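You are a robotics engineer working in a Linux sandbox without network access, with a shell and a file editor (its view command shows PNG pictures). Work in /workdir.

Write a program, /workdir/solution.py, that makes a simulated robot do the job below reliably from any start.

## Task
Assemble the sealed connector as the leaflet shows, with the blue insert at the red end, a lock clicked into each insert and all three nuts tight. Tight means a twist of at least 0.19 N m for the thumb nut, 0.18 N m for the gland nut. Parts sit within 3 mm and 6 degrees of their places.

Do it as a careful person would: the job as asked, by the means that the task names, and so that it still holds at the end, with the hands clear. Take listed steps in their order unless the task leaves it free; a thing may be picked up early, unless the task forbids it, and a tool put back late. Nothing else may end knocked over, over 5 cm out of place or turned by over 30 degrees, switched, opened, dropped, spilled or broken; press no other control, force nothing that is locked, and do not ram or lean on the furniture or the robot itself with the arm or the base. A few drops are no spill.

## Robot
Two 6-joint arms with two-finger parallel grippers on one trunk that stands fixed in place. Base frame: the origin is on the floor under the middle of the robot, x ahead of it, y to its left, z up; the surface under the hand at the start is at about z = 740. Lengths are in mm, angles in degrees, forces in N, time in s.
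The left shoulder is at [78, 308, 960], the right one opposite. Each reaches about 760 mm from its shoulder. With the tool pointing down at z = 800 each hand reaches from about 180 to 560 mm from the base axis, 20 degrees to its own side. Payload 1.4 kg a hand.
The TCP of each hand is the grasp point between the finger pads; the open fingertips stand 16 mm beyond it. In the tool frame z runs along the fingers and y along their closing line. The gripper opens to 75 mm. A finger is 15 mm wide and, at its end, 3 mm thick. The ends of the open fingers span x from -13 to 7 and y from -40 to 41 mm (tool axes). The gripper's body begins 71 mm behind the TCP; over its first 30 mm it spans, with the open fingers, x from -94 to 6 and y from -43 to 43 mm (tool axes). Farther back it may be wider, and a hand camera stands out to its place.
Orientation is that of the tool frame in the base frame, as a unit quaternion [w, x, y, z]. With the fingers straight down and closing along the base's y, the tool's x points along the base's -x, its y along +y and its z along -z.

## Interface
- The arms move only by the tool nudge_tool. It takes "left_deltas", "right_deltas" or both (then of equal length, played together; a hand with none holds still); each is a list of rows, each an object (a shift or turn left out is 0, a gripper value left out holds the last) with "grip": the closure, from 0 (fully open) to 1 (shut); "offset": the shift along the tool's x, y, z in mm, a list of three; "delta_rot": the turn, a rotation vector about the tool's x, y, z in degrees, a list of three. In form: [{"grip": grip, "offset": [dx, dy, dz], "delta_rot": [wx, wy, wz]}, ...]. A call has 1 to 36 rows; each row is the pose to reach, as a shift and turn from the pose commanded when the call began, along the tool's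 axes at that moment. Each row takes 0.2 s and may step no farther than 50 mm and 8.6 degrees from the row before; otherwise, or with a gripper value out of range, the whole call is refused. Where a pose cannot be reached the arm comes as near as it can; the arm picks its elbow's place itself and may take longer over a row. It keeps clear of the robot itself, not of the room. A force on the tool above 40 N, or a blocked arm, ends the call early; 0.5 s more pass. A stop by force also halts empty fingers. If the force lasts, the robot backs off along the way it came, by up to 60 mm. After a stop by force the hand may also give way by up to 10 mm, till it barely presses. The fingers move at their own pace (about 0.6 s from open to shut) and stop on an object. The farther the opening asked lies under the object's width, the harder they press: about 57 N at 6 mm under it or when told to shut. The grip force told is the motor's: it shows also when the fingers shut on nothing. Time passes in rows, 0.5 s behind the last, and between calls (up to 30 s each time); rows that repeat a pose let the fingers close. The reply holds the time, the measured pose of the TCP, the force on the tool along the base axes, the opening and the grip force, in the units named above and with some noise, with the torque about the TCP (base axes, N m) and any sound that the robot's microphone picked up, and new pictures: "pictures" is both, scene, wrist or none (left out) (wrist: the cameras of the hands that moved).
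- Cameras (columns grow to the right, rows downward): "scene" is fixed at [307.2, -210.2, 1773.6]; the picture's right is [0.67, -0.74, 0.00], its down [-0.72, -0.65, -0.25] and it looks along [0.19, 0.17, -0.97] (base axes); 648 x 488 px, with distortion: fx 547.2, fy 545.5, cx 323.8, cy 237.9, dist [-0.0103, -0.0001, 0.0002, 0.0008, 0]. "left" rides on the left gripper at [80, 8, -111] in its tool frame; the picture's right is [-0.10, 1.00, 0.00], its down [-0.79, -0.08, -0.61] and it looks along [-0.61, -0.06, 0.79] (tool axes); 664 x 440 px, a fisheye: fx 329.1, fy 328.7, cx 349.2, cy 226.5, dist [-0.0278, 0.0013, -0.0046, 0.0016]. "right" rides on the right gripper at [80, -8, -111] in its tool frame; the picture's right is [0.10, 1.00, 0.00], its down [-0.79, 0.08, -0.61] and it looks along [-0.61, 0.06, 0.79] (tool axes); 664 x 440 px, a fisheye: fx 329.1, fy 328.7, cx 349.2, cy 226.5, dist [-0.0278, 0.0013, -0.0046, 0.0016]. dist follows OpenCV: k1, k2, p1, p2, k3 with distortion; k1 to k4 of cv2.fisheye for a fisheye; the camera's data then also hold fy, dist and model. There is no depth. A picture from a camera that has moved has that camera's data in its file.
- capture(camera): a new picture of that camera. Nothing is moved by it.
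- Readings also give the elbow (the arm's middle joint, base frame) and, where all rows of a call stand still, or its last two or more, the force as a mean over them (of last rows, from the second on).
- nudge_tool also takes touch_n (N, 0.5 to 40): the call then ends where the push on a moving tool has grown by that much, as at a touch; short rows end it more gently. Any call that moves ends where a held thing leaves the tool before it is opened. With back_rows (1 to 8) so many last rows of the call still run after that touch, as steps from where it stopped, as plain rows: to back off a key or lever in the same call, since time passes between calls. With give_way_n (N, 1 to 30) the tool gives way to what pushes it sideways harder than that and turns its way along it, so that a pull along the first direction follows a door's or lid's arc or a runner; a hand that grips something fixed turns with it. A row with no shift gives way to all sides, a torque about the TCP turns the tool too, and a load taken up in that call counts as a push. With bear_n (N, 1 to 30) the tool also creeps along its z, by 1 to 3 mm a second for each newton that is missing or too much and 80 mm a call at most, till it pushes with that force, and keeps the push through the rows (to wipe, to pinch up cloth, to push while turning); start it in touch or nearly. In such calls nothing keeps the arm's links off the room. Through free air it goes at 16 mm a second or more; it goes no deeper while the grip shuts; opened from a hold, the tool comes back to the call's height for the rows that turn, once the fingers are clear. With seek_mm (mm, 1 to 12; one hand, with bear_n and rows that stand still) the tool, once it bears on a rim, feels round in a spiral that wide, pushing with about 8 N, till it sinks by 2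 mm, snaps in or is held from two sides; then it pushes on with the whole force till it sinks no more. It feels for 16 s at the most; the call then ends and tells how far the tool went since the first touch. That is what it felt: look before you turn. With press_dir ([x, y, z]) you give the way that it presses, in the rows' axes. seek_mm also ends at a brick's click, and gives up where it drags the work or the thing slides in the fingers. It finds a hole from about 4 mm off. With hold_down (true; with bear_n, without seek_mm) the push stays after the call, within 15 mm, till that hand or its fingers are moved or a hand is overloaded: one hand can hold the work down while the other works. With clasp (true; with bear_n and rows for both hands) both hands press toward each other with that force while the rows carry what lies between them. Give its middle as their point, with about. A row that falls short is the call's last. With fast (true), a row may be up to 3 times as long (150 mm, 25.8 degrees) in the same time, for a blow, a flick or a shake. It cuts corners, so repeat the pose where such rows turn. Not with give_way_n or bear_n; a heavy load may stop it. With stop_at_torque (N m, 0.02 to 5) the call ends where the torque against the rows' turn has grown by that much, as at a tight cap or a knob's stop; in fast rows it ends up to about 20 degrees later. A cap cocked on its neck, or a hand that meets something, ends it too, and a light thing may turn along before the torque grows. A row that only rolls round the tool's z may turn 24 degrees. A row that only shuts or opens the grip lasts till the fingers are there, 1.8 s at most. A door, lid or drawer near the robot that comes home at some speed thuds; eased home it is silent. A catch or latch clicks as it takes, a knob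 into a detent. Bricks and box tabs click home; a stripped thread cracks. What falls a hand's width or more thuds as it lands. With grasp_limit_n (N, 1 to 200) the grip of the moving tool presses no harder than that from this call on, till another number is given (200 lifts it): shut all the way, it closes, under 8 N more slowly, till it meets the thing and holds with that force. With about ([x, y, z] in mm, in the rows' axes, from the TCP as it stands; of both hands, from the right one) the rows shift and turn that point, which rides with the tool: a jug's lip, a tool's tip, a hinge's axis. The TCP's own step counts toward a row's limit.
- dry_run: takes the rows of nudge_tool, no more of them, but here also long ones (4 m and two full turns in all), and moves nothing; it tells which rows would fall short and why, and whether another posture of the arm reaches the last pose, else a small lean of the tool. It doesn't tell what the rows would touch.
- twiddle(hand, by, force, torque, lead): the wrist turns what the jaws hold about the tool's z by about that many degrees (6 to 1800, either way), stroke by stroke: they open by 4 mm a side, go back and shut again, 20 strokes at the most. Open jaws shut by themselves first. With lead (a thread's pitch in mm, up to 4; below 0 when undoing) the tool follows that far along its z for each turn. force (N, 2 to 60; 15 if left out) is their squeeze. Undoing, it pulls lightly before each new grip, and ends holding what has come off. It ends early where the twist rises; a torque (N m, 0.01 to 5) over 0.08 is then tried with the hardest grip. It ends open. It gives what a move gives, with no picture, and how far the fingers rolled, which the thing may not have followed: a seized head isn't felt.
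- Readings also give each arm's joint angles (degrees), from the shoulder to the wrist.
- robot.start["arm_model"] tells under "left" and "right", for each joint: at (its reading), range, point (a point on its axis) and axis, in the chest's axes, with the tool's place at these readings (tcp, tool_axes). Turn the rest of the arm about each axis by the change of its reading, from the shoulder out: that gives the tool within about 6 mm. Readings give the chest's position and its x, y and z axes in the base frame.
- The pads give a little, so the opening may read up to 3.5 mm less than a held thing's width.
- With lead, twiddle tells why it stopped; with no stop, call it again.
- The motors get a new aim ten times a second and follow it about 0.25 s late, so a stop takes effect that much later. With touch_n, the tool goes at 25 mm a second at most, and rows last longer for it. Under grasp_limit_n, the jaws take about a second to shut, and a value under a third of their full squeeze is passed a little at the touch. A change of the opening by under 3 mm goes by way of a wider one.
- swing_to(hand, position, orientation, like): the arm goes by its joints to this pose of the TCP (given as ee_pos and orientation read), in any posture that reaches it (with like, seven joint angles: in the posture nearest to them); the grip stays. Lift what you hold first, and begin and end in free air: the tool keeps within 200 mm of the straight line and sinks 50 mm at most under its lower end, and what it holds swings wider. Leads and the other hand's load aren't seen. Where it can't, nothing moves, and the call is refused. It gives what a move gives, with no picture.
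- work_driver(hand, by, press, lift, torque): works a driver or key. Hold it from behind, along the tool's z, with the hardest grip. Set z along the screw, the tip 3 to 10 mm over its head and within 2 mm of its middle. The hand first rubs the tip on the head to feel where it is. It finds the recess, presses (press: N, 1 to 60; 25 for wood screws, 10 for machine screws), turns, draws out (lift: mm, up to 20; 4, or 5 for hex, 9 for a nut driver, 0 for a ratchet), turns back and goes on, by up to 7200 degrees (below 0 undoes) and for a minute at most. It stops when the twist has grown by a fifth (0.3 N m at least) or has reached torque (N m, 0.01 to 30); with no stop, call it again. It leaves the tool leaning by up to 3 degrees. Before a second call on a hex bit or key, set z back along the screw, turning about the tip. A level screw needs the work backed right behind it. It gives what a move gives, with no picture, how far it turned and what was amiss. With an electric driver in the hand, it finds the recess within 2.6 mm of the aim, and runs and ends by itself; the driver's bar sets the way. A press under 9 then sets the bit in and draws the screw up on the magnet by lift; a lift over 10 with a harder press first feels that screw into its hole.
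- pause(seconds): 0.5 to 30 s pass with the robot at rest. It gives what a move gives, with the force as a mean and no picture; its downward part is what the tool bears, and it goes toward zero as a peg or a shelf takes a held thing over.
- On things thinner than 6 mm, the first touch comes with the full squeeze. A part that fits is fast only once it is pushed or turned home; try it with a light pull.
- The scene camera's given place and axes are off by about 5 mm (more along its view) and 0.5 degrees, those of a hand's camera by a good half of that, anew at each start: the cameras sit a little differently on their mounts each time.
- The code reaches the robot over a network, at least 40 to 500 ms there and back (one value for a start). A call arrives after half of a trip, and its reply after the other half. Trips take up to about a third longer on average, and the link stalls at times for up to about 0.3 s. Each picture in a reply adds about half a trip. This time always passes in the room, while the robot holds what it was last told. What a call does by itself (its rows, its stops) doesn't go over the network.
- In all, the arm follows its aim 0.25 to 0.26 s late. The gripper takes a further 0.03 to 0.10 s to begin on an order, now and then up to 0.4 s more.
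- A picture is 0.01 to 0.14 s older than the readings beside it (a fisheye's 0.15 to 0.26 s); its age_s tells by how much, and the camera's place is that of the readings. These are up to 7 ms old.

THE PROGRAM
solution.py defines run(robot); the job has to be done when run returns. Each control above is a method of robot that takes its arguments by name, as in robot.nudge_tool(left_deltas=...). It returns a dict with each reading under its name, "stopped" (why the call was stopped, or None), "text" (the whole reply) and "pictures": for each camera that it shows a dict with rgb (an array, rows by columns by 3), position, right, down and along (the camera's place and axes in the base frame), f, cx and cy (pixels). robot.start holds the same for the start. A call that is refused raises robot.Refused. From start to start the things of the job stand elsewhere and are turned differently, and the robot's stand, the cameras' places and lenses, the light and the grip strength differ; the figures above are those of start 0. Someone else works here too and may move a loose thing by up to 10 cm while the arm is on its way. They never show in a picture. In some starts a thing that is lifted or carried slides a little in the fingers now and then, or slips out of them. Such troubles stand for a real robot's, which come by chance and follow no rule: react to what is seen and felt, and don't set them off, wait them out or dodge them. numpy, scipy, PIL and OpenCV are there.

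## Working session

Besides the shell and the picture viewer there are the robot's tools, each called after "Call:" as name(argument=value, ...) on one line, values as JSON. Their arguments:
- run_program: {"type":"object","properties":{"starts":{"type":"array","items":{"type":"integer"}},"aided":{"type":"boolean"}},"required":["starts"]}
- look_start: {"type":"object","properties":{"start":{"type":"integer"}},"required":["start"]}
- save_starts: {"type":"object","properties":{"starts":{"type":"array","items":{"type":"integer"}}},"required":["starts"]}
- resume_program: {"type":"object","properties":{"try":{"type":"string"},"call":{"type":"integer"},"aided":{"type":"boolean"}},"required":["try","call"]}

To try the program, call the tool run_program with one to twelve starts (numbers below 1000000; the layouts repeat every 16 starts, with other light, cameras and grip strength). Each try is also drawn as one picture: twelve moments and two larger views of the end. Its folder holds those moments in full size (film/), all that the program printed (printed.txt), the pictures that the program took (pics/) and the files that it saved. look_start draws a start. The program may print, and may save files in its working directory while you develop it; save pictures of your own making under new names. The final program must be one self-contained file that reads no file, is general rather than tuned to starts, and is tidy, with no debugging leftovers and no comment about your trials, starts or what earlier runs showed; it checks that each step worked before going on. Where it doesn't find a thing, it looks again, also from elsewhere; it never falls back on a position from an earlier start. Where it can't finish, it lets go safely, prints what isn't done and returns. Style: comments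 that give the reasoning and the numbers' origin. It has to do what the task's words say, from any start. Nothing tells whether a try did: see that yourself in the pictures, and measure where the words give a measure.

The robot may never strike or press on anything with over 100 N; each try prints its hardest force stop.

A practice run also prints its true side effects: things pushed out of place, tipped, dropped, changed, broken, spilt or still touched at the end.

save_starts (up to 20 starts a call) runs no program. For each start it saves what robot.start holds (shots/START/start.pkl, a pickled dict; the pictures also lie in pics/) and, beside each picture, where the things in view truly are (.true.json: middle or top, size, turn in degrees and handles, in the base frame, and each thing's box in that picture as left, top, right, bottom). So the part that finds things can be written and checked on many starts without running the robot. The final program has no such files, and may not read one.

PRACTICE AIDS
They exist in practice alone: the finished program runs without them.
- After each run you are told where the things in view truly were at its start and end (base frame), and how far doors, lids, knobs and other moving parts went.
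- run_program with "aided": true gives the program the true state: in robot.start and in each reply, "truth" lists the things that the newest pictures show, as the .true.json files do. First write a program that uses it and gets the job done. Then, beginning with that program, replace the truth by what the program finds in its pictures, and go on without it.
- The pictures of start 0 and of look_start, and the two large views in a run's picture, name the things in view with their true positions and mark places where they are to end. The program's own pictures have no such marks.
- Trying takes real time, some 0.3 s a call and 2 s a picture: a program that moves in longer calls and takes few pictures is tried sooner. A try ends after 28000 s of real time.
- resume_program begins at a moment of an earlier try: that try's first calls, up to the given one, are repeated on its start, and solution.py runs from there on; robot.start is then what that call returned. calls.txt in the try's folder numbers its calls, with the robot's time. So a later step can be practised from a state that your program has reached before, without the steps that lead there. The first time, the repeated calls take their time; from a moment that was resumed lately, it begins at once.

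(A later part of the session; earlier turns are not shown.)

View /tmp/a.png

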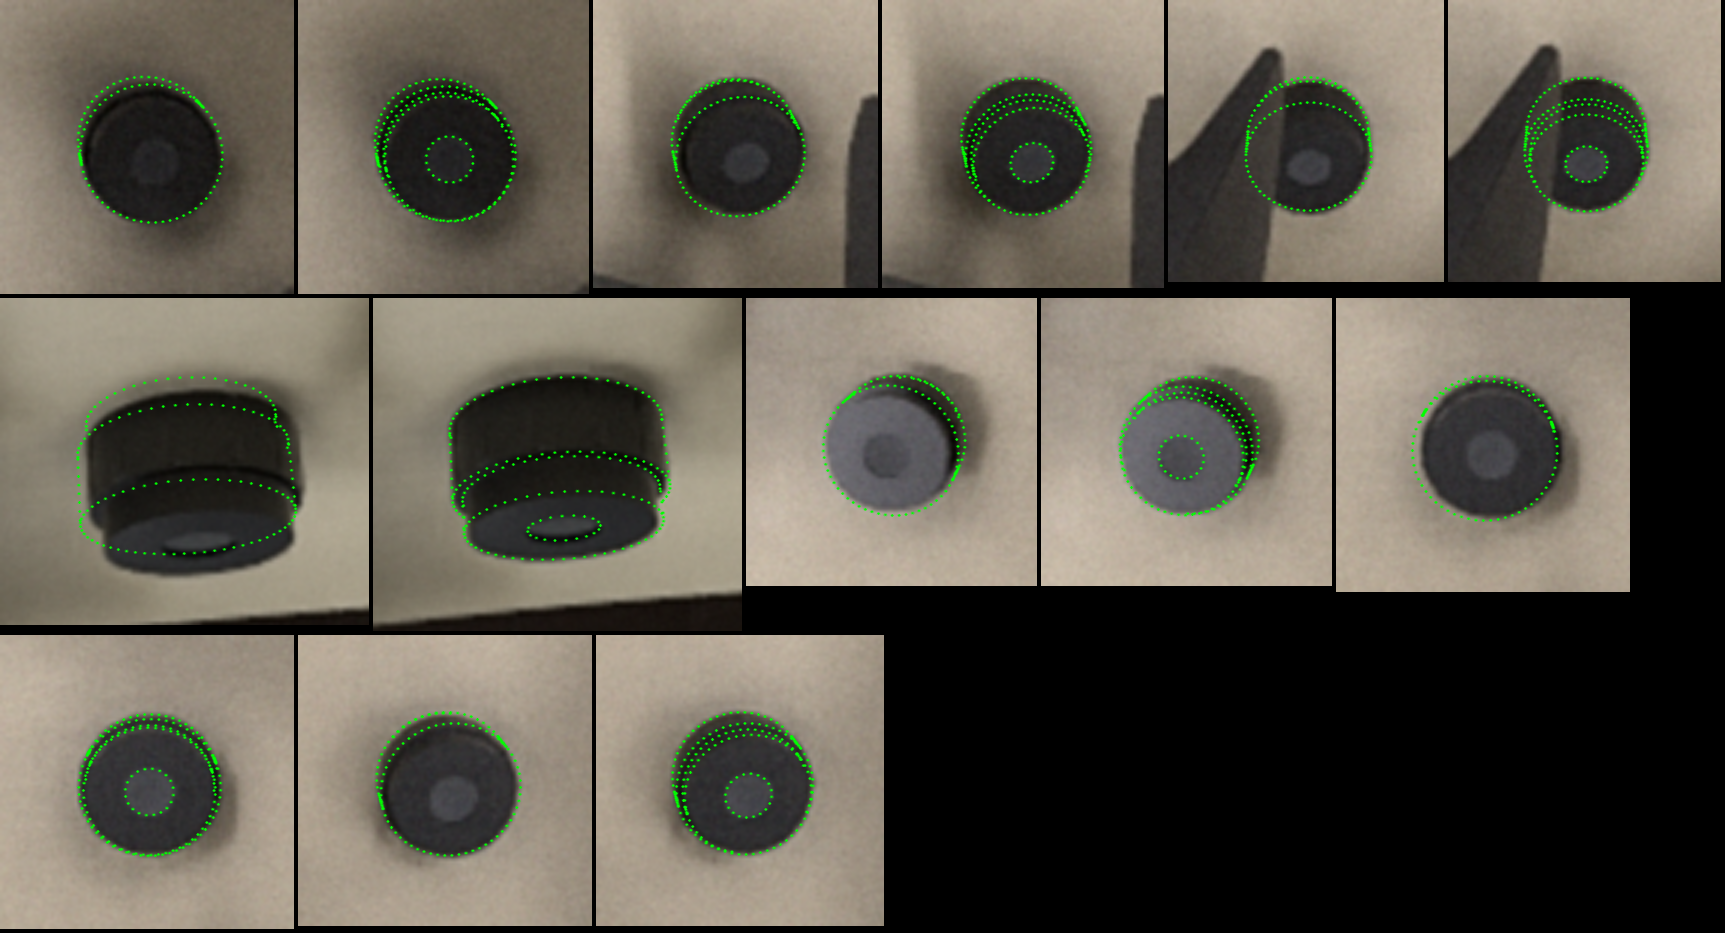

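```bash
cd /workdir/runs; for s in 32 36 19 21 23 24 34 38 43 44 45 47; do echo "== $s"; grep -E "TIGHTEN" 033_start$s/out.txt | cut -c1-230; grep -E "PUSHED|PRESSED" 033_start$s/out.txt | tail -1; done
```

```text
== 32
[698] TIGHTEN 0.82 30 [ 0.1 -2.5 25.9] [0.13, 0.19, 0.15, 0.17, 0.22, 0.22, 0.22, 0.26, 0.31, 0.3, 0.34, 0.34, 0.33, 0.4, 0.39]
[848] TIGHTEN 0.91 26 [ 2.6 -1.6 29.6] [0.12, 0.14, 0.25, 0.27, 0.21, 0.23, 0.27, 0.27, 0.3, 0.35, 0.33, 0.43, 0.46]
[942] TIGHTEN 0.81 22 [ 1.1 -1.3 25.8] [0.2, 0.21, 0.26, 0.25, 0.29, 0.28, 0.3, 0.31, 0.32, 0.45, 0.78]
[487] PUSHED 1.3 [-2.3  1.1 15.2] [0, 4]
== 36
[621] TIGHTEN 0.79 28 [ 2.2  0.5 23.4] [0.15, 0.16, 0.17, 0.22, 0.22, 0.26, 0.28, 0.29, 0.32, 0.37, 0.38, 0.35, 0.43, 0.41]
[772] TIGHTEN 0.81 26 [ 1.8  0.  27. ] [0.15, 0.26, 0.16, 0.13, 0.19, 0.25, 0.23, 0.23, 0.29, 0.2, 0.3, 0.37, 0.43]
[866] TIGHTEN 0.81 24 [ 2.5 -0.4 26.3] [0.12, 0.18, 0.2, 0.24, 0.2, 0.28, 0.31, 0.3, 0.31, 0.3, 0.49, 0.57]
[417] PUSHED 1.0 [-1.6 -1.7 17.9] [1, 3]
== 19
[614] TIGHTEN 0.75 26 [ 1.8  1.2 24.3] [0.11, 0.12, 0.17, 0.19, 0.2, 0.23, 0.19, 0.27, 0.29, 0.28, 0.32, 0.37, 0.47]
[761] TIGHTEN 0.89 26 [ 0.6 -3.  26.4] [0.09, 0.17, 0.15, 0.19, 0.2, 0.21, 0.21, 0.28, 0.3, 0.3, 0.36, 0.41, 0.39]
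[386] PUSHED -0.5 [-2.3  1.1 25.9] [1, 3]
== 21
[610] TIGHTEN 0.84 58 [ 0.5 -1.8 20.2] [0.13, 0.15, 0.22, 0.15, 0.22, 0.23, 0.3, 0.29, 0.28, 0.29, 0.33, 0.32, 0.29, 0.28, 0.18, 0.12, 0.06, -0.02, -0.05, 0.1, 0.15, 0.29, 0.4, 0.35, 0.45, 0.34, 0.34, 0.43, 0.4]
[761] TIGHTEN 0.82 26 [ 0.4 -1.3 26.2] [0.1, 0.18, 0.26, 0.18, 0.23, 0.26, 0.29, 0.33, 0.36, 0.34, 0.42, 0.45, 0.49]
[858] TIGHTEN 0.82 26 [ 2.1 -2.  28. ] [0.09, 0.15, 0.21, 0.22, 0.18, 0.27, 0.26, 0.12, 0.29, 0.28, 0.34, 0.42, 0.56]
[384] PUSHED 0.3 [ 0.5  0.6 20. ] [3, 1]
== 23
[577] TIGHTEN 0.8 30 [ 3.5  0.2 25.8] [0.06, 0.13, 0.15, 0.16, 0.14, 0.19, 0.19, 0.22, 0.3, 0.33, 0.2, 0.33, 0.33, 0.36, 0.4]
[732] TIGHTEN 0.05 26 [-1.4  3.  21.9] [0.18, 0.19, 0.23, 0.26, 0.29, 0.26, 0.34, 0.32, 0.32, 0.32, 0.28, 0.41, 0.42]
[825] TIGHTEN 0.81 22 [ 4.4  0.6 28.4] [0.12, 0.15, 0.18, 0.21, 0.23, 0.26, 0.27, 0.34, 0.27, 0.32, 0.66]
[363] PUSHED 0.4 [ 0.9  0.  18.1] [0, 4]
== 24
[503] TIGHTEN 0.72 30 [-0.1  0.1 25.6] [0.07, 0.14, 0.15, 0.16, 0.18, 0.17, 0.25, 0.2, 0.26, 0.26, 0.3, 0.3, 0.33, 0.39, 0.38]
[652] TIGHTEN 0.86 26 [ 0.7 -2.2 25.4] [0.16, 0.19, 0.18, 0.19, 0.21, 0.24, 0.26, 0.25, 0.37, 0.33, 0.38, 0.37, 0.41]
[745] TIGHTEN 0.79 24 [ 1.9  0.1 25. ] [0.15, 0.18, 0.22, 0.23, 0.24, 0.3, 0.31, 0.3, 0.31, 0.29, 0.51, 0.63]
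[297] PUSHED 0.3 [ 0.5 -2.3 16. ] [3, 1]
== 34
[583] TIGHTEN 0.81 50 [ 0.7 -4.9 26.1] [0.13, 0.15, 0.18, 0.16, 0.18, 0.25, 0.23, 0.28, 0.25, 0.31, 0.35, 0.35, 0.29, 0.31, 0.27, 0.2, 0.14, 0.05, 0.05, -0.02, 0.09, 0.17, 0.24, 0.38, 0.36]
[734] TIGHTEN 0.86 26 [ 1.7 -0.1 25.1] [0.1, 0.16, 0.15, 0.18, 0.17, 0.27, 0.27, 0.3, 0.26, 0.32, 0.35, 0.4, 0.39]
[838] TIGHTEN 0.83 22 [ 3.2 -1.1 24. ] [0.16, 0.18, 0.22, 0.24, 0.26, 0.3, 0.34, 0.35, 0.27, 0.41, 0.57]
[366] PRESSED [ 2.1  2.1  6.9 -0.   1.7 -0.2] [-3.1  4.1 28.7] [0, 4]
== 38
[552] TIGHTEN 0.75 30 [ 1.7 -0.3 26.5] [0.1, 0.08, 0.17, 0.2, 0.18, 0.21, 0.24, 0.28, 0.24, 0.38, 0.3, 0.37, 0.34, 0.4, 0.41]
[700] TIGHTEN 0.8 26 [ 1.2 -2.7 28.3] [0.08, 0.16, 0.17, 0.2, 0.22, 0.21, 0.23, 0.3, 0.29, 0.27, 0.39, 0.37, 0.36]
[796] TIGHTEN 0.84 22 [ 4.  -1.7 29.1] [0.21, 0.23, 0.23, 0.31, 0.32, 0.32, 0.31, 0.33, 0.32, 0.41, 0.68]
[343] PUSHED 0.2 [-0.1 -0.3 18.1] [0, 4]
== 43
[543] TIGHTEN 0.81 26 [ 1.3 -0.7 29.8] [0.1, 0.15, 0.21, 0.18, 0.16, 0.23, 0.26, 0.31, 0.33, 0.36, 0.36, 0.44, 0.37]
[695] TIGHTEN 0.83 26 [ 1.7 -1.4 23.9] [0.09, 0.14, 0.15, 0.21, 0.2, 0.27, 0.28, 0.3, 0.36, 0.32, 0.39, 0.4, 0.41]
[793] TIGHTEN 0.9 24 [ 3.  -0.7 28.2] [0.14, 0.17, 0.22, 0.26, 0.25, 0.24, 0.31, 0.34, 0.28, 0.3, 0.41, 0.69]
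[332] PUSHED -0.9 [-1.4  1.6 18.2] [0, 4]
== 44
[547] TIGHTEN 0.84 50 [-0.5 -3.2 22.7] [0.07, 0.11, 0.14, 0.16, 0.19, 0.18, 0.25, 0.25, 0.31, 0.3, 0.29, 0.3, 0.32, 0.31, 0.29, 0.19, 0.18, 0.06, 0.08, 0.07, 0.13, 0.24, 0.34, 0.36, 0.42]
[715] TIGHTEN 0.86 48 [ 0.7 -3.6 25.4] [0.13, 0.17, 0.13, 0.17, 0.2, 0.27, 0.24, 0.25, 0.26, 0.37, 0.31, 0.29, 0.21, 0.25, 0.2, 0.07, -0.06, -0.05, 0.1, 0.17, 0.32, 0.34, 0.37, 0.37]
[811] TIGHTEN 0.83 24 [ 3.2  1.8 25.3] [0.13, 0.2, 0.22, 0.28, 0.26, 0.25, 0.31, 0.27, 0.24, 0.31, 0.49, 0.74]
[323] PUSHED -2.8 [ 0.2 -0.5 15.5] [0, 4]
== 45
[529] TIGHTEN 0.8 26 [ 0.3 -1.3 23.1] [0.1, 0.16, 0.2, 0.19, 0.21, 0.2, 0.24, 0.26, 0.34, 0.37, 0.36, 0.36, 0.37]
[729] TIGHTEN 0.79 26 [ 2.4 -0.6 30. ] [0.1, 0.13, 0.16, 0.21, 0.24, 0.25, 0.3, 0.32, 0.36, 0.38, 0.35, 0.4, 0.41]
[825] TIGHTEN 0.78 26 [ 1.1 -1.6 28.6] [0.13, 0.18, 0.17, 0.19, 0.18, 0.18, 0.25, 0.27, 0.29, 0.29, 0.32, 0.44, 0.64]
[322] PUSHED -0.4 [-1.4 -1.3 17.2] [4, 0]
== 47
[583] TIGHTEN 0.84 26 [ 1.7 -1.6 29.3] [0.12, 0.14, 0.16, 0.22, 0.27, 0.26, 0.24, 0.24, 0.32, 0.32, 0.35, 0.39, 0.39]
[744] TIGHTEN 0.93 48 [ 0.6 -4.2 26.1] [0.08, 0.17, 0.16, 0.2, 0.2, 0.29, 0.25, 0.28, 0.28, 0.4, 0.36, 0.29, 0.26, 0.25, 0.16, 0.06, -0.02, -0.07, 0.02, 0.12, 0.24, 0.35, 0.38, 0.47]
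[891] TIGHTEN 0.82 22 [ 3.4 -1.1 26.2] [0.15, 0.19, 0.2, 0.25, 0.23, 0.27, 0.27, 0.31, 0.3, 0.42, 0.66]
[385] PUSHED -0.2 [-1.9  0.3 18.4] [0, 4]
```

```bash
cd /workdir/runs; for s in 32 36 21 23 24 34 38 43 44 45 47; do echo "== $s"; grep -E "SETBACK|HUNT|heard: " 033_start$s/out.txt | grep -v "click" | sed 's/np.float64//g' | cut -c1-170; done
```

```text
== 32
[32] HUNT thumb nut [((0.89), 392.0, -250.0, 741.0, 0), ((0.46), 493.0, 152.0, 753.0, 180), ((0.39), 442.0, 145.0, 758.0, 90)]
[228] HUNT lock [((0.74), 461.0, 112.0, 749.0, 0)]
[267] r 2 at [ 434.7 -302.2  796.6] err [-0.8 -0.3  2.   0.2  0.4  0.4] F [-0.7 -1.4  6.7] w 22.9  heard: snap
[278] HUNT lock [((0.82), 551.0, 119.0, 750.0, 0), ((0.21), 773.0, -138.0, 744.0, 1), ((0.18), 790.0, -147.0, 741.0, 1)]
[313] r 2 at [ 435.5 -275.6  798. ] err [-0.9 -1.2  0.3 -0.2  0.3  0.4] F [-0.4 -0.8  1.6] w 22.9  heard: snap
[340] HUNT lock [((0.94), 424.0, -369.0, 736.0, 0), ((0.69), 336.0, 32.0, 749.0, 90), ((0.23), 781.0, -140.0, 769.0, 90)]
[345] HUNT lock []
[347] HUNT lock [((0.84), 336.0, 27.0, 744.0, 90), ((0.35), 326.0, 8.0, 760.0, 180), ((0.17), 333.0, -28.0, 748.0, 0)]
[385] SETBACK fit the lock the place for the lock is not free 
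[413] r 3 at [ 438.2 -251.5  800.1] err [-0.3  0.5 -1.1  0.6 -0.  -0.1] F [ 0.9  0.8 -0.5] w 22.9  heard: snap
[483] r 3 at [ 436.7 -228.9  799.1] err [ 1.6  1.2  0.3  0.4 -0.2  0. ] F [-0.8  0.  -0.1] w 22.9  heard: snap
== 36
[113] SETBACK fit the white insert the shell is not where it was 
[127] HUNT white insert [((0.91), 300.0, -138.0, 741.0, 1), ((0.43), 712.0, -38.0, 752.0, 90), ((0.38), 681.0, -12.0, 755.0, 90)]
[225] HUNT lock [((0.81), 530.0, 286.0, 742.0, 0)]
[243] l 2 at [297.1 -55.8 803.8] err [ 0.9 -1.   1.9 -0.4 -0.4 -0.2] F [0.1 0.4 1.3] w 22.8  heard: snap
[271] HUNT lock [((0.81), 302.0, -155.0, 745.0, 90), ((0.32), 783.0, -29.0, 744.0, 90), ((0.23), 769.0, -18.0, 754.0, 90)]
[330] r 2 at [295.2 -29.6 802.3] err [ 1.9 -1.8  1.7  0.1 -0.   0.2] F [-1.7 -1.   5. ] w 22.8  heard: snap
[368] r 7 at [293.3  -4.1 802.5] err [ 5.6  3.7 -0.3  1.2 -1.1  0.3] F [-0.4 -0.6  1.4] w 22.8  heard: snap
[412] r 7 at [293.6  16.4 803.5] err [ 6.4  3.4  0.1  1.1 -1.1  0.1] F [ 0.2 -0.7  2. ] w 22.9  heard: snap
== 21
[220] l 2 at [ 334.  -107.7  802.3] err [-1.6 -1.4  1.3 -0.4 -0.  -0.4] F [-1.7  1.1  3.1] w 23.0  heard: snap
[246] l 2 at [361.4 -95.6 803.1] err [-0.6 -1.4  1.9 -0.5  0.7 -0.3] F [ 0.  -0.5  1.4] w 22.7  heard: snap
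[272] l 2 at [385.5 -85.3 802.8] err [-1.4 -1.4  1.6 -0.7  0.2 -0.3] F [ 0.1 -0.7  3.6] w 22.7  heard: snap
[355] SETBACK fit the lock the lock does not go in 
[379] r 3 at [411.2 -77.8 801.8] err [-0.4  2.4  0.1  0.6 -0.1 -0. ] F [-0.3 -0.7  0.6] w 22.7  heard: snap
[412] HUNT hood [((0.95), 521.0, -192.0, 741.0, 0), ((0.26), 672.0, -55.0, 769.0, 90), ((0.14), 778.0, 334.0, 759.0, 90)]
== 23
[123] HUNT white insert [((0.83), 390.0, -41.0, 744.0, 1), ((0.51), 672.0, -213.0, 774.0, 180), ((0.47), 696.0, -243.0, 757.0, 90)]
[235] r 2 at [ 426.2 -125.6  798.1] err [-1.3  1.6  3.5  0.5  0.3  0.1] F [-0.9 -0.6  6.4] w 22.8  heard: snap
[274] r 7 at [ 422.7 -152.2  799.8] err [-3.7  3.7 -1.5  1.4  1.  -0.1] F [0.7 1.1 1.2] w 22.6  heard: snap
[320] r 2 at [ 411.8 -170.2  799.3] err [ 0.7 -1.5  0.9 -0.6  0.2 -0. ] F [ 0.3 -1.2  4.7] w 22.6  heard: snap
[361] r 2 at [ 402.5 -188.9  801.1] err [ 0.8 -1.7  1.8 -0.5 -0.1 -0.1] F [0.8 0.6 8.1] w 22.6  heard: snap
== 24
[203] l 2 at [324.  -93.  803.7] err [-1.4 -1.9  2.1 -0.5  0.1 -0.7] F [-1.1  0.5 -0.3] w 22.9  heard: snap
[229] l 2 at [ 340.6 -108.4  804.2] err [-0.8 -1.9  1.2 -0.2  0.6 -0.6] F [ 0.7 -1.   4.3] w 22.9  heard: snap
[250] l 3 at [ 357.2 -123.5  804.9] err [-0.7 -1.9 -0.3 -0.3 -0.1 -0.5] F [-1.2  0.8 -0.1] w 22.9  heard: snap
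[295] r 2 at [ 378.  -143.5  800.1] err [ 2.1  0.1  1.7  0.4 -0.1 -0. ] F [ 0.3 -0.7  4.9] w 22.9  heard: snap
== 34
[252] r 2 at [ 428.7 -139.9  800.2] err [ 1.9 -1.1  1.9 -0.4 -0.3  0.2] F [ 0.4 -0.2  6.9] w 22.8  heard: snap
[264] HUNT lock [((0.83), 377.0, 107.0, 749.0, 0), ((0.44), 784.0, -178.0, 741.0, 90), ((0.37), 366.0, 116.0, 736.0, 90)]
[297] r 7 at [ 427.  -117.5  800.2] err [-5.6  2.6 -1.6  1.   1.5  0.1] F [0.  2.  3.5] w 22.8  heard: snap
[311] HUNT lock [((0.75), 469.0, 107.0, 751.0, 0), ((0.47), 461.0, 100.0, 743.0, 90), ((0.25), 698.0, -131.0, 734.0, 0)]
[343] r 7 at [425.4 -97.5 801.2] err [-4.7  2.4 -1.1  1.   1.3 -0. ] F [-1.9 -0.3 -0.3] w 22.8  heard: snap
[360] r 2 at [ 436.5 -165.2  806.3] err [ 0.2 -0.   2.2 -0.2  0.   0.2] F [-0.8  0.6  6.4] w 0.0  heard: snap
== 38
[174] HUNT yellow insert [((0.99), 402.0, -0.0, 742.0, 1)]
[216] r 2 at [ 446.6 -194.5  799.2] err [-0.8  0.8  2.9  0.5  0.2 -0. ] F [-1.3  0.1  5.8] w 22.8  heard: snap
[256] r 2 at [ 437.9 -218.2  799. ] err [ 2.1  0.7  1.8  0.1 -0.4  0.4] F [-0.5 -0.2  4.4] w 22.7  heard: snap
[266] HUNT lock [((0.88), 486.0, 154.0, 750.0, 0)]
[301] r 2 at [ 428.9 -236.9  798.9] err [ 0.5 -1.1  1.1 -0.5 -0.1 -0.1] F [-2.5 -1.3  4.5] w 22.8  heard: snap
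[341] r 2 at [ 420.1 -256.4  801.3] err [ 0.5 -1.5  1.5 -0.4  0.  -0.2] F [-0.6 -0.8  5.5] w 22.7  heard: snap
== 43
[104] SETBACK fit the green insert the fingers did not close on the green insert 
[111] HUNT green insert [((0.92), 450.0, 107.0, 743.0, 0)]
[196] r 7 at [423.7 -85.9 802. ] err [-5.1  2.5 -2.3  1.1  1.3  0.4] F [0.7 1.8 2. ] w 22.7  heard: snap
[219] r 7 at [ 431.2 -112.2  799.6] err [-5.2  1.9 -1.1  0.6  1.5  0.3] F [ 0.3  0.8 -0.4] w 22.9  heard: snap
[264] r 2 at [ 434.1 -134.1  799.2] err [ 2.4 -2.   1.6 -0.1  0.1  0. ] F [0.4 0.2 3.3] w 22.9  heard: snap
[289] HUNT lock [((0.87), 308.0, 34.0, 749.0, 90), ((0.12), 693.0, -23.0, 754.0, 180), ((0.06), 648.0, 129.0, 759.0, 90)]
[329] r 2 at [ 434.  -154.1  800.1] err [ 1.5 -0.8  2.1 -0.5 -0.4  0.3] F [ 0.2 -1.3  1.3] w 22.7  heard: snap
[565] SETBACK fit the thumb nut the thumb nut stands 9 mm too high 
== 44
[195] r 2 at [ 445.2 -159.7  798.2] err [-0.1  1.3  3.1  0.2 -0.   0.2] F [-2.1  0.3  6.1] w 23.1  heard: snap
[238] r 2 at [ 428.3 -179.3  799.4] err [-0.6  1.7  3.6  0.5 -0.1  0.1] F [0.  1.4 4.7] w 22.9  heard: snap
[279] r 2 at [ 408.  -190.1  799.8] err [-0.1 -1.6  0.4 -0.3  0.2  0.2] F [-1.2 -1.1  0.7] w 22.9  heard: snap
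[322] r 2 at [ 389.2 -204.8  798.4] err [-0.  -2.5  0.9 -0.4  0.3 -0.1] F [-1.8 -1.8  8.9] w 22.9  heard: snap
[354] SETBACK fit the gasket the gasket stands 3 mm too high 
== 45
[237] l 3 at [385.  -80.9 803.8] err [-0.  -1.5  0.7 -0.3 -0.2 -0.6] F [-0.6  2.1 -0.5] w 22.7  heard: snap
[264] l 7 at [365.5 -88.4 803.7] err [ 0.  -4.9 -0.6 -1.7 -0.2 -0.4] F [-1.8  1.   2.2] w 22.7  heard: snap
[289] l 7 at [348.4 -96.2 804.2] err [-0.2 -5.  -0.1 -1.3  0.5 -0.4] F [-1.4  0.1  1.1] w 23.0  heard: snap
[318] l 2 at [ 327.6 -106.9  804.4] err [-0.3 -2.2  2.  -0.4  0.3 -0.3] F [ 0.5 -1.6  5.9] w 22.7  heard: snap
[351] SETBACK fit the gasket the gasket stands 4 mm too high 
[537] HUNT thumb nut [((0.85), 295.0, -88.0, 752.0, 90), ((0.59), 492.0, 477.0, 765.0, 180), ((0.56), 458.0, -151.0, 740.0, 0)]
[559] HUNT thumb nut [((0.82), 456.0, -146.0, 740.0, 0), ((0.48), 349.0, 91.0, 740.0, 0), ((0.4), 410.0, 368.0, 757.0, 90)]
[568] SETBACK fit the thumb nut the shell is not where it was 
[572] HUNT shell [((0.74), 289.0, -100.0, 743.0, 1), ((0.19), 313.0, 319.0, 742.0, 1), ((0.16), 660.0, -26.0, 744.0, 1)]
== 47
[254] r 2 at [ 455.8 -191.5  798.7] err [ 2.4 -1.5  2.2 -0.1 -0.2  0. ] F [ 0.1 -0.4  4.8] w 22.6  heard: snap
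[293] r 3 at [ 449.5 -164.4  798.9] err [ 1.7 -0.4 -0.5 -0.2 -0.1 -0.2] F [-1.6 -1.4  1.2] w 22.9  heard: snap
[334] r 7 at [ 442.4 -140.2  800.3] err [ 5.8  0.  -0.8  0.  -1.2 -0. ] F [ 1.2 -0.5  4.1] w 22.9  heard: snap
[347] HUNT lock [((0.86), 525.0, 199.0, 749.0, 0), ((0.07), 543.0, 185.0, 727.0, 90)]
[379] r 7 at [ 439.7 -120.2  801.8] err [-5.6  2.5 -1.2  1.2  1.7  0.1] F [-0.5  0.2  2.5] w 22.6  heard: snap
[752] HUNT gland nut [((0.84), 316.0, -226.0, 755.0, 180), ((0.63), 715.0, 192.0, 744.0, 0), ((0.45), 712.0, -170.0, 764.0, 90)]
[776] HUNT gland nut [((0.68), 317.0, 19.0, 762.0, 90), ((0.37), 709.0, -168.0, 767.0, 90), ((0.27), 717.0, -6.0, 765.0, 180)]
[781] HUNT gland nut [((0.72), 317.0, 18.0, 761.0, 90), ((0.33), 717.0, -163.0, 744.0, 0), ((0.29), 718.0, -5.0, 765.0, 180)]
[786] HUNT gland nut [((0.67), 317.0, 19.0, 762.0, 90), ((0.34), 719.0, -168.0, 744.0, 0), ((0.26), 718.0, -27.0, 765.0, 180)]
[791] HUNT gland nut [((0.69), 318.0, 2.0, 762.0, 90), ((0.36), 718.0, -167.0, 745.0, 0), ((0.31), 719.0, -31.0, 765.0, 180)]
[797] HUNT gland nut [((0.66), 319.0, 15.0, 758.0, 90), ((0.27), 716.0, 146.0, 741.0, 0), ((0.21), 726.0, -13.0, 750.0, 0)]
```

```bash
cd /workdir/runs; grep -v "^\[[0-9]*\] view" 033_start34/out.txt | awk -F'[][]' '$2>=548 && $2<=590' | cut -c1-200; cat /workdir/src/b_arm.py | sed -n 60,177p
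```

```text
[548] r 2 at [ 443.4 -196.7  827.3] err [-0.1  0.2 -0.3  0.3 -0.4  0.2] F [1.3 0.4 0.4] w 23.1  
[549] r 1 at [ 444.  -197.   828.4] err [ 0.5 -0.1  0.9  0.1 -0.2  0.1] F [ 0.  -0.2 -0.4] w 40.3  
[550] r 12 at [ 445.9 -196.2  827. ] err [ 0.6  0.2 -0.4  0.  -0.1  0.2] F [ 1.1  0.8 -1.8] w 40.3 {'fast': True} 
[550] SHELL 0.72 444 [-0.3  0.4  0.1  0.3  0.1  0.4] [ 432. -134.] 102
[551] r 1 at [ 446.1 -196.4  828.6] err [ 0.2  0.1  1.   0.1 -0.1  0. ] F [-1.   0.1 -0.3] w 40.3  
[552] r 1 at [ 446.1 -196.6  828.8] err [ 0.2 -0.1  1.2  0.1 -0.1 -0.1] F [-0.4 -0.1  1.6] w 24.8  
[553] r 3 at [ 445.7 -198.2  826.4] err [-0.1 -1.7  8.8 -0.6 -0.2 -0.2] F [-1.   1.9 16.8] w 24.8  
[554] r 36 at [ 443.7 -197.7  828.1] err [-0.4 -0.7 11.3 -0.3 -0.4 29.6] F [ 0.9 -0.2  1.6] w 24.8 {'stop_at_torque': 0.15} stopped in row 30 (right hand): the torque grew by the amount asked; the com
[554] STROKE 0.4 10 0.81 [ 0.9 -0.2  1.6] -0.05 24.8
[555] r 2 at [ 443.8 -198.5  825.9] err [-0.3 -1.3  8.6 -0.1 -0.2  0.2] F [ 1.3  0.3 17.7] w 24.8  
[556] r 2 at [ 442.7 -198.1  824.9] err [-1.4 -0.9 10.6  0.  -0.1  0.2] F [ 2.1  0.1 22.4] w 24.8  
[557] r 2 at [ 442.2 -198.6  824.3] err [-1.9 -1.4 13.   0.   0.   0.2] F [ 2.  -0.1 23.8] w 24.8  
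[558] r 2 at [ 441.1 -198.5  822.8] err [-3.  -1.3 14.5  0.   0.4  0.2] F [ 0.8 -0.3 27.9] w 24.8  
[559] r 2 at [ 441.3 -198.5  823.1] err [-2.8 -1.3 14.7  0.1  0.7  1.3] F [ 1.  -0.2 27.9] w 24.8  
[560] r 2 at [ 441.3 -198.7  823.1] err [-2.8 -1.5 14.8  0.4  0.3  1.1] F [ 2.4 -1.4 28.4] w 24.8  
[561] r 2 at [ 441.1 -198.2  823. ] err [-2.9 -1.1 14.7  0.4  0.8  1.4] F [ 0.  -0.4 28. ] w 24.8  
[562] r 2 at [ 441.1 -197.9  822.9] err [-3.  -0.7 14.5  0.3  0.6  1.6] F [-0.1 -0.4 27.2] w 24.8  
[563] r 2 at [ 440.9 -198.1  822.9] err [-3.1 -1.  14.6  0.5  0.3  1.8] F [ 1.7 -0.4 28.2] w 24.8  
[564] r 2 at [ 440.9 -198.   822.9] err [-3.2 -0.8 14.6  0.5  0.2  1.7] F [ 3.  -1.3 28.8] w 24.8  
[565] r 2 at [ 440.9 -198.   822.7] err [-3.2 -0.9 14.4  0.6  0.2  1.7] F [ 1.9 -1.8 29.1] w 24.8  
[566] r 2 at [ 440.9 -197.8  822.7] err [-3.2 -0.7 14.4  0.6  0.3  2.2] F [-0.3 -1.6 28.7] w 24.8  
[567] r 2 at [ 440.7 -197.7  822.7] err [-3.4 -0.6 14.4  0.6  0.3  2.2] F [ 1.1 -0.9 28.9] w 24.8  
[568] r 2 at [ 440.8 -197.9  822.5] err [-3.3 -0.8 14.2  0.7  0.2  2.4] F [ 1.2 -0.8 29.7] w 24.8  
[569] r 2 at [ 440.8 -197.5  822.5] err [-3.3 -0.4 14.2  0.8  0.8  2.5] F [ 0.8 -1.8 27.7] w 24.8  
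[570] r 2 at [ 440.4 -197.3  822.3] err [-3.7 -0.2 14.   1.1  0.5  2.3] F [ 2.6 -2.1 29.9] w 24.8  
[571] r 2 at [ 440.4 -197.3  822.2] err [-3.7 -0.3 13.9  1.1  0.4  2.5] F [ 3.3 -2.3 29.3] w 24.8  
[572] r 2 at [ 440.4 -197.2  822. ] err [-3.8 -0.2 13.7  1.1  0.2  2.6] F [ 0.9 -2.4 28.7] w 24.8  
[573] r 2 at [ 440.4 -197.   822. ] err [-3.7  0.  13.7  1.   0.5  2.1] F [ 2.2 -2.5 27.4] w 24.8  
[574] r 2 at [ 440.3 -196.7  821.5] err [-3.8  0.3 13.3  1.1  0.4  1.7] F [ 1.6 -3.5 27.2] w 24.4  
[575] r 2 at [ 440.5 -196.6  821.3] err [-3.7  0.4 13.   0.9  0.6  1.7] F [ 0.  -2.7 25.9] w 24.4  
[576] r 2 at [ 440.3 -196.4  820.7] err [-3.8  0.6 12.5  1.1  0.5  1.2] F [ 0.1 -2.7 27.6] w 24.1  
[577] r 2 at [ 440.2 -196.1  820.3] err [-4.   0.8 12.   1.5  0.6  0.4] F [ 1.3 -2.7 27.4] w 23.8  
[578] r 2 at [ 440.3 -195.9  820.4] err [-3.9  1.  12.2  1.3  0.6  0.3] F [ 0.6 -3.2 25.5] w 23.4  
[579] r 2 at [ 440.5 -195.7  820.4] err [-3.7  1.2 12.2  1.3  0.5  1.2] F [ 0.7 -3.1 25.4] w 23.4  
[580] r 2 at [ 440.7 -195.6  820. ] err [-3.5  1.3 11.8  1.4  0.6  1.4] F [ 0.  -4.1 25.4] w 23.1  
[581] r 2 at [ 440.2 -195.6  819.8] err [-3.9  1.2 11.6  1.4  0.4  2.2] F [ 0.9 -4.3 25.3] w 23.4  
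[582] r 2 at [ 440.  -195.8  819.9] err [-4.2  1.1 11.6  1.5  0.3  2.5] F [ 1.9 -3.8 25.8] w 23.4  
[583] r 2 at [ 440.1 -195.6  819.7] err [-4.1  1.2 11.5  1.5  0.4  3.1] F [ 0.7 -4.9 26.1] w 23.4  
[583] TIGHTEN 0.81 50 [ 0.7 -4.9 26.1] [0.13, 0.15, 0.18, 0.16, 0.18, 0.25, 0.23, 0.28, 0.25, 0.31, 0.35, 0.35, 0.29, 0.31, 0.27, 0.2, 0.14, 0.05, 0.05, -0.02, 0.09, 0.17, 0.24, 0.38, 0.36]
[584] r 2 at [ 442.8 -195.9  824.4] err [-1.4  0.9 -2.8  0.5  0.3  0.6] F [-2.4 -0.2 -0.1] w 23.4  
[585] r 1 at [ 442.3 -197.   824.2] err [-1.9 -0.2 -3.1  0.4  0.1  0.3] F [ 0.4  0.  -1.1] w 40.3  
[586] r 12 at [ 444.7 -197.2  823.8] err [-1.1 -0.7 -3.4  0.1  0.6 -0.2] F [ 1.6 -0.1 -0.1] w 40.3 {'fast': True} 
[586] SHELL 0.72 448 [-0.9  0.6 -0.8  0.  -0.1 -0.7] [ 432. -134.] 102
[586] INSPECT thumb nut 0.89 81 [ 0.1 -0.1 -0.2 -0.2  0.4 -0. ] 
[586] TASK fit the thumb nut 0
[586] PICK thumb nut right cost 2.1 pitch 5 w 26 at [ 278. -345.  740.] 0 to [419. -72. 807.] 86
[587] r 16 at [ 278.7 -343.6  804.8] err [-0.2 -0.5  0.9 -0.1 -0.3  0.1] F [-1.2  0.6 -0.1] w 40.3  
[587] CONFIRM thumb nut 0.89 [ 2.1 -1.6 -1.4 -0.2  0.3  0. ] 
[588] r 1 at [ 281.4 -344.1  781.8] err [ 0.   0.   0.3  0.2 -0.1  0.1] F [-1.1  0.2  1. ] w 40.3  
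[589] r 3 at [ 281.9 -344.4  763.3] err [ 0.5 -0.3 -0.1  0.1  0.  -0.1] F [-0.4 -1.2  0.4] w 40.3  
[590] r 3 at [ 281.8 -343.5  757. ] err [ 0.4  0.6 -0.4  0.2 -0.1  0.2] F [-0.4  0.2  0.8] w 40.3  
                                              UPPER_ARM + FOREARM * math.cos(bend))
        roll = math.atan2((xy * c - xx * s) / max(math.cos(out), 1e-6),
                          (xx * c + xy * s) * math.cos(link) - xz * math.sin(link))
        q = np.degrees([self.sign * swing, upper, bend, link - upper - bend,
                        math.pi / 2 - self.sign * out, self.sign * roll])
        return q + [0, 0, ELBOW_ZERO, -ELBOW_ZERO, 0, 0], UPPER_ARM + FOREARM - span

    def place_of(self, q):
        """Where the hand truly is when the motors read q."""
        return self.before @ self.forward(q + self.errors[:6]) @ self.after

    def joints(self, T):
        q, stretch = self.inverse(self.undo[0] @ T @ self.undo[1])
        return q - self.errors[:6], stretch

    def slack(self, T):
        """Least room left at T: mm of stretch or to the robot, degrees to a joint's end."""
        q, stretch = self.joints(T)
        slack = min(stretch, (q - self.low).min(), (self.high - q).min())
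        if T[0, 3] > 400:
            return slack
        x, y, z = apply(T, HAND_BULK).T
        return min(slack, np.maximum(x - STAND[0], z - STAND[1]).min(),
                   np.hypot(x - self.base[0], y - self.base[1]).min() - COLUMN)

    def within_reach(self, T):
        """T or a pose near it: drawn in where the arm is too short, and off the joints' ends."""
        while self.joints(T)[1] < 2 and norm((self.base - T[:3, 3])[:2]) > 250:
            T = shift(*(self.base - T[:3, 3]) * [0.01, 0.01, 0]) @ T
        return self.place_of(np.clip(self.joints(T)[0], self.low + 2, self.high - 2))

    def true_pose(self, reading):
        return self.place_of(self.inverse(reading)[0])

    def as_read(self, T):
        return self.forward(self.joints(T)[0])

    @property
    def pose(self):
        return self.true_pose(self.reading)

    def read(self, reply):
        w, x, y, z = reply[self.side + "_orientation"]
        size = math.sqrt(x * x + y * y + z * z)
        R = rot(np.array([x, y, z]) / size * math.degrees(2 * math.atan2(size, w)))
        self.reading = frame(R, reply[self.side + "_ee_pos"])
        self.opening = reply[self.side + "_grip_width"]
        self.force = np.array(reply.get(self.side + "_mean force", reply[self.side + "_wrist_force"]))
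        self.torque = reply[self.side + "_ft_torque"][2]
        heard = "".join(line for line in reply["text"].splitlines() if line.startswith("heard"))
        self.clicks += heard.count("snap") - heard.count("pop")   # a lock takes, or comes undone
        self.reply = reply

    def send(self, poses, opening=None, look=False, **options):
        """Play true poses as rows. Returns whether all were played to their end."""
        rows = []
        for T in poses:
            step = untwist(inv(self.aim) @ self.as_read(T))
            rows.append({"offset": step[:3].tolist(), "delta_rot": step[3:].tolist()})
            if opening is not None:
                rows[-1]["grip"] = float(np.clip(1 - opening / FULL_OPENING, 0, 1))
        if look:
            options["pictures"] = "wrist"
        self.read(self.robot.nudge_tool(**{self.side + "_deltas": rows}, **options))
        whole = not self.reply["stopped"] and "out of reach" not in self.reply["text"]
        log(self.side[0], len(rows), 'at', self.pose[:3, 3].round(1), 'err', untwist(inv(frame(None, poses[-1][:3, 3])) @ self.pose @ frame(poses[-1][:3, :3].T)).round(1), 'F', self.force.round(1), 'w', self.opening, {k: v for k, v in options.items() if k != 'pictures'} or '', extra(self.reply))  # DBG
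        self.aim = self.as_read(poses[-1]) if whole else self.reading
        return whole

    def follow(self, poses, opening=None, look=False, **options):
        """Like send, for any number of poses. A picture lags by up to 0.26 s, so rest before it."""
        poses = list(poses) + [poses[-1]] * look
        while len(poses) > 18:   # 18 rows of 8 degrees stay under a half turn
            if not self.send(poses[:18], opening, **options):
                return False
            poses = poses[18:]
        return self.send(poses, opening, look, **options)

    def line(self, T, pace=25.0, rest=0, **options):
        """Straight to T, by at most pace mm a row.

        Rows count from the last command, which friction and load keep a little off the hand.
        Counting from the reading instead carries that gap along, and so cancels it.
        """
        self.aim, start = self.reading, self.pose
        distance, angle = gap(start, T)
        count = max(1, math.ceil(max(distance / pace, angle / 7.0)))
        return self.follow([between(start, T, (i + 1) / count) for i in range(count)] + [T] * rest,
                           **options)

    def arc(self, A, B, pace=40.0):
        """Poses from A to B along a straight line in the joints, which is in reach throughout."""
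        a, b = self.joints(A)[0], self.joints(B)[0]
        for count in itertools.count(max(1, math.ceil(gap(A, B)[0] / pace))):
            poses = [self.place_of(a + (b - a) * i / count) for i in range(count + 1)]
            steps = np.array([gap(P, Q) for P, Q in zip(poses, poses[1:])])
            if (steps.max(0) <= (pace, 8.0)).all():
                return poses[1:]

    def stay(self, rows=1, **options):
        self.aim = self.reading
        return self.send([self.pose] * rows, **options)

    def seek(self, width):
        """Bear on a rim, feel round for the hole and sink into it."""
        down = (inv(self.reading) @ self.as_read(raised(self.pose, -10)))[:3, 3]
        self.stay(2, bear_n=8, seek_mm=width, press_dir=(down / norm(down)).tolist())
        self.aim = self.reading

    def picture(self):
        """What the hand's camera sees now: from the last reply if that holds it, else taken anew."""
        data = self.reply["pictures"].get(self.side) if self.reply is not self.robot.start else None
        if data is None:
            data = self.robot.capture(camera=self.side)["pictures"][self.side]
        view = View(data, self)
        keep(view, self)  # DBG
        return view
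```

```bash
cd /workdir/runs; for s in 32 36 19 21 23 24 34 38 43 44 45 47; do echo -n "$s: "; grep -E "STROKE" 033_start$s/out.txt | awk '{printf "%s/%s ", $(NF-1), $NF}' | cut -c1-330; echo; done; cat /workdir/dev/seg.sh
```

```text
32: 0.03/23.3 0.05/24.8 0.03/22.9 0.02/24.8 0.03/22.9 0.05/24.8 0.06/23.3 0.0/24.8 0.05/23.3 0.02/24.8 0.02/22.9 0.03/24.8 0.07/22.9 -0.01/24.8 0.06/24.4 0.05/24.1 0.03/24.4 0.04/24.1 -0.01/24.1 0.02/24.4 0.02/24.1 0.04/24.4 0.05/22.9 0.04/24.8 0.03/23.3 -0.01/24.8 0.02/23.3 -0.04/24.8 0.03/32.6 0.07/31.8 -0.03/32.2 0.07/32.6 0.05/3

36: 0.1/24.7 0.03/23.2 0.05/24.8 0.04/23.2 0.05/24.7 0.03/23.2 0.04/24.8 0.04/23.2 0.03/24.7 0.02/23.2 0.08/24.8 0.06/23.2 0.02/24.7 -0.01/23.2 0.02/23.2 0.0/24.7 0.02/23.2 0.04/24.7 0.05/23.2 -0.01/24.7 0.05/23.2 0.05/24.8 0.0/23.2 0.0/24.7 0.03/23.2 0.01/24.8 0.02/23.2 -0.05/24.7 0.05/32.2 0.08/32.6 0.04/32.8 0.09/32.4 0.03/32.0 0

19: 0.02/24.7 0.02/23.1 0.05/24.7 0.01/23.1 0.04/24.7 0.03/23.1 0.03/24.7 0.03/23.1 0.03/24.7 0.03/23.1 0.03/24.7 0.04/23.1 0.01/24.7 -0.08/23.1 0.07/24.7 0.01/23.1 0.02/24.7 0.02/23.1 0.03/24.7 0.05/23.1 0.05/24.7 0.0/23.1 0.0/24.7 0.07/23.1 0.04/24.7 0.02/23.1 0.01/24.7 0.03/23.1 

21: 0.03/23.0 0.04/25.0 0.05/23.0 0.0/25.0 0.03/23.0 0.05/25.0 0.04/23.0 0.04/24.6 0.06/23.0 0.05/25.0 0.02/23.0 0.05/25.0 0.01/23.0 -0.05/25.0 0.02/25.0 0.04/23.0 -0.02/25.0 0.05/23.0 0.04/25.0 0.02/23.0 0.04/24.6 0.03/23.0 0.07/24.6 0.04/23.0 0.03/25.0 0.01/23.0 0.03/24.6 -0.07/23.0 0.07/32.0 0.05/32.3 0.02/32.6 0.04/32.6 0.03/32.

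23: 0.03/23.1 0.03/24.8 0.01/23.2 -0.01/24.8 0.02/23.2 0.03/24.8 0.04/23.2 0.07/24.8 0.06/23.2 0.03/24.8 0.04/23.2 -0.02/24.8 0.04/23.2 -0.03/24.8 0.02/24.6 0.03/23.8 0.05/24.4 0.06/24.1 0.0/24.3 0.03/24.3 0.0/23.8 0.02/24.6 0.05/23.2 0.03/24.8 0.06/23.2 0.04/24.8 0.04/23.2 0.08/24.8 0.03/23.6 0.08/32.9 0.06/32.5 0.09/32.1 0.04/32.1

24: 0.06/23.2 0.07/24.8 0.05/23.2 0.07/24.8 0.04/23.2 0.04/24.8 0.03/23.2 0.03/24.8 0.03/23.2 0.06/24.8 0.0/23.2 0.02/24.8 0.03/23.2 0.0/24.8 0.1/24.5 0.04/23.2 0.06/24.8 0.03/23.2 0.03/24.8 0.05/23.2 0.05/24.8 0.03/23.2 0.03/24.8 0.05/23.2 0.01/24.8 0.05/23.2 0.03/24.8 0.0/23.2 0.06/32.9 0.04/32.5 0.07/32.2 0.05/32.2 0.03/32.5 0.07

34: 0.06/23.1 0.05/24.8 0.06/23.1 0.01/24.8 0.03/23.1 0.02/24.8 0.0/23.1 0.02/24.8 0.03/23.1 0.07/24.8 0.07/23.1 0.06/24.8 0.04/23.1 -0.05/24.8 0.07/24.4 -0.03/23.8 0.01/24.8 0.05/23.1 0.02/24.8 0.07/23.1 0.05/24.8 0.05/23.1 0.09/24.8 0.04/23.1 0.02/24.8 0.05/23.1 0.05/24.8 -0.02/23.1 0.03/32.7 0.04/32.7 0.04/32.3 0.07/32.0 0.05/32.

38: 0.05/24.6 0.06/23.2 0.05/24.6 0.03/23.1 0.06/24.6 0.03/23.1 0.0/24.6 0.06/23.1 0.05/24.6 0.02/23.1 0.06/24.6 0.04/23.1 0.07/24.6 -0.05/23.1 0.04/23.2 0.06/24.6 0.03/23.1 0.04/24.6 0.06/23.2 0.1/24.6 0.08/23.1 0.04/24.6 0.03/23.1 0.07/24.6 0.05/23.2 0.06/24.6 0.0/23.1 0.01/24.6 0.07/32.5 0.05/32.1 0.06/32.1 0.06/32.3 0.06/32.8 0.

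43: 0.08/24.8 0.03/23.1 0.03/24.8 0.01/23.1 0.06/24.8 0.01/23.1 0.07/24.8 0.06/23.1 -0.01/24.8 0.0/23.1 0.08/24.8 -0.01/23.1 0.06/24.8 0.0/23.1 0.06/24.8 0.04/23.1 0.04/24.8 -0.01/23.1 0.06/24.8 0.01/23.1 0.04/24.8 0.08/23.1 0.02/24.8 0.04/23.1 0.02/24.8 0.05/23.1 0.04/24.8 0.0/23.1 0.06/32.8 0.04/32.5 0.07/31.9 0.06/32.1 0.01/32.5 

44: 0.06/23.3 0.03/24.9 0.07/23.3 0.01/24.9 0.02/23.1 0.03/24.9 0.05/23.3 0.05/24.9 0.04/23.1 0.02/24.9 0.03/23.1 0.04/24.9 0.0/23.1 -0.02/24.6 -0.02/23.1 0.02/24.9 0.03/23.1 0.01/24.9 0.02/23.1 0.02/24.9 0.06/23.1 0.05/24.9 0.02/23.1 0.06/24.9 0.06/23.1 0.04/24.9 0.04/23.1 -0.01/24.9 0.04/32.6 0.01/32.8 0.06/32.6 0.05/32.1 0.05/32.

45: 0.03/24.8 0.03/23.0 0.08/24.8 0.05/23.0 0.05/24.8 0.05/23.0 0.03/24.8 0.03/23.0 0.03/24.8 0.08/23.0 0.07/24.8 0.07/23.0 0.06/24.8 -0.06/23.0 0.05/24.8 0.05/23.0 0.07/24.8 0.03/23.0 0.02/24.8 0.05/23.0 0.06/24.8 0.06/23.0 0.06/24.8 0.04/23.0 0.03/24.8 0.01/23.0 0.05/24.8 -0.02/23.0 0.06/32.8 0.05/32.8 0.05/32.0 0.06/32.0 0.07/32.

47: 0.01/22.9 0.04/24.8 0.02/22.9 0.04/24.8 0.02/22.9 0.03/24.8 0.03/22.9 0.0/24.8 -0.01/23.3 0.01/24.8 0.03/23.3 0.0/24.8 0.02/23.3 0.0/24.8 0.03/24.4 0.02/24.1 0.02/24.1 0.05/24.8 0.07/22.9 0.04/24.8 0.01/22.9 0.08/24.8 0.04/22.9 0.05/24.8 0.05/22.9 0.02/24.8 0.04/22.9 -0.01/24.8 0.02/32.2 0.01/31.8 0.04/32.2 0.0/32.6 0.02/32.6 0.

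#!/bin/bash
# seg.sh run from to [width] [pattern]
awk -F'[][]' -v a=$2 -v b=$3 '$2>=a && $2<=b' /workdir/runs/$1/out.txt | grep -E "${5:-.}" | sed -E "s/np.float64\(([^)]*)\)/\1/g; s/  +/ /g; s/\[ /[/g; s/ \]/]/g; s/\.0([], )])/\1/g; s/\.([] ])/\1/g" | cut -c1-${4:-200}
```

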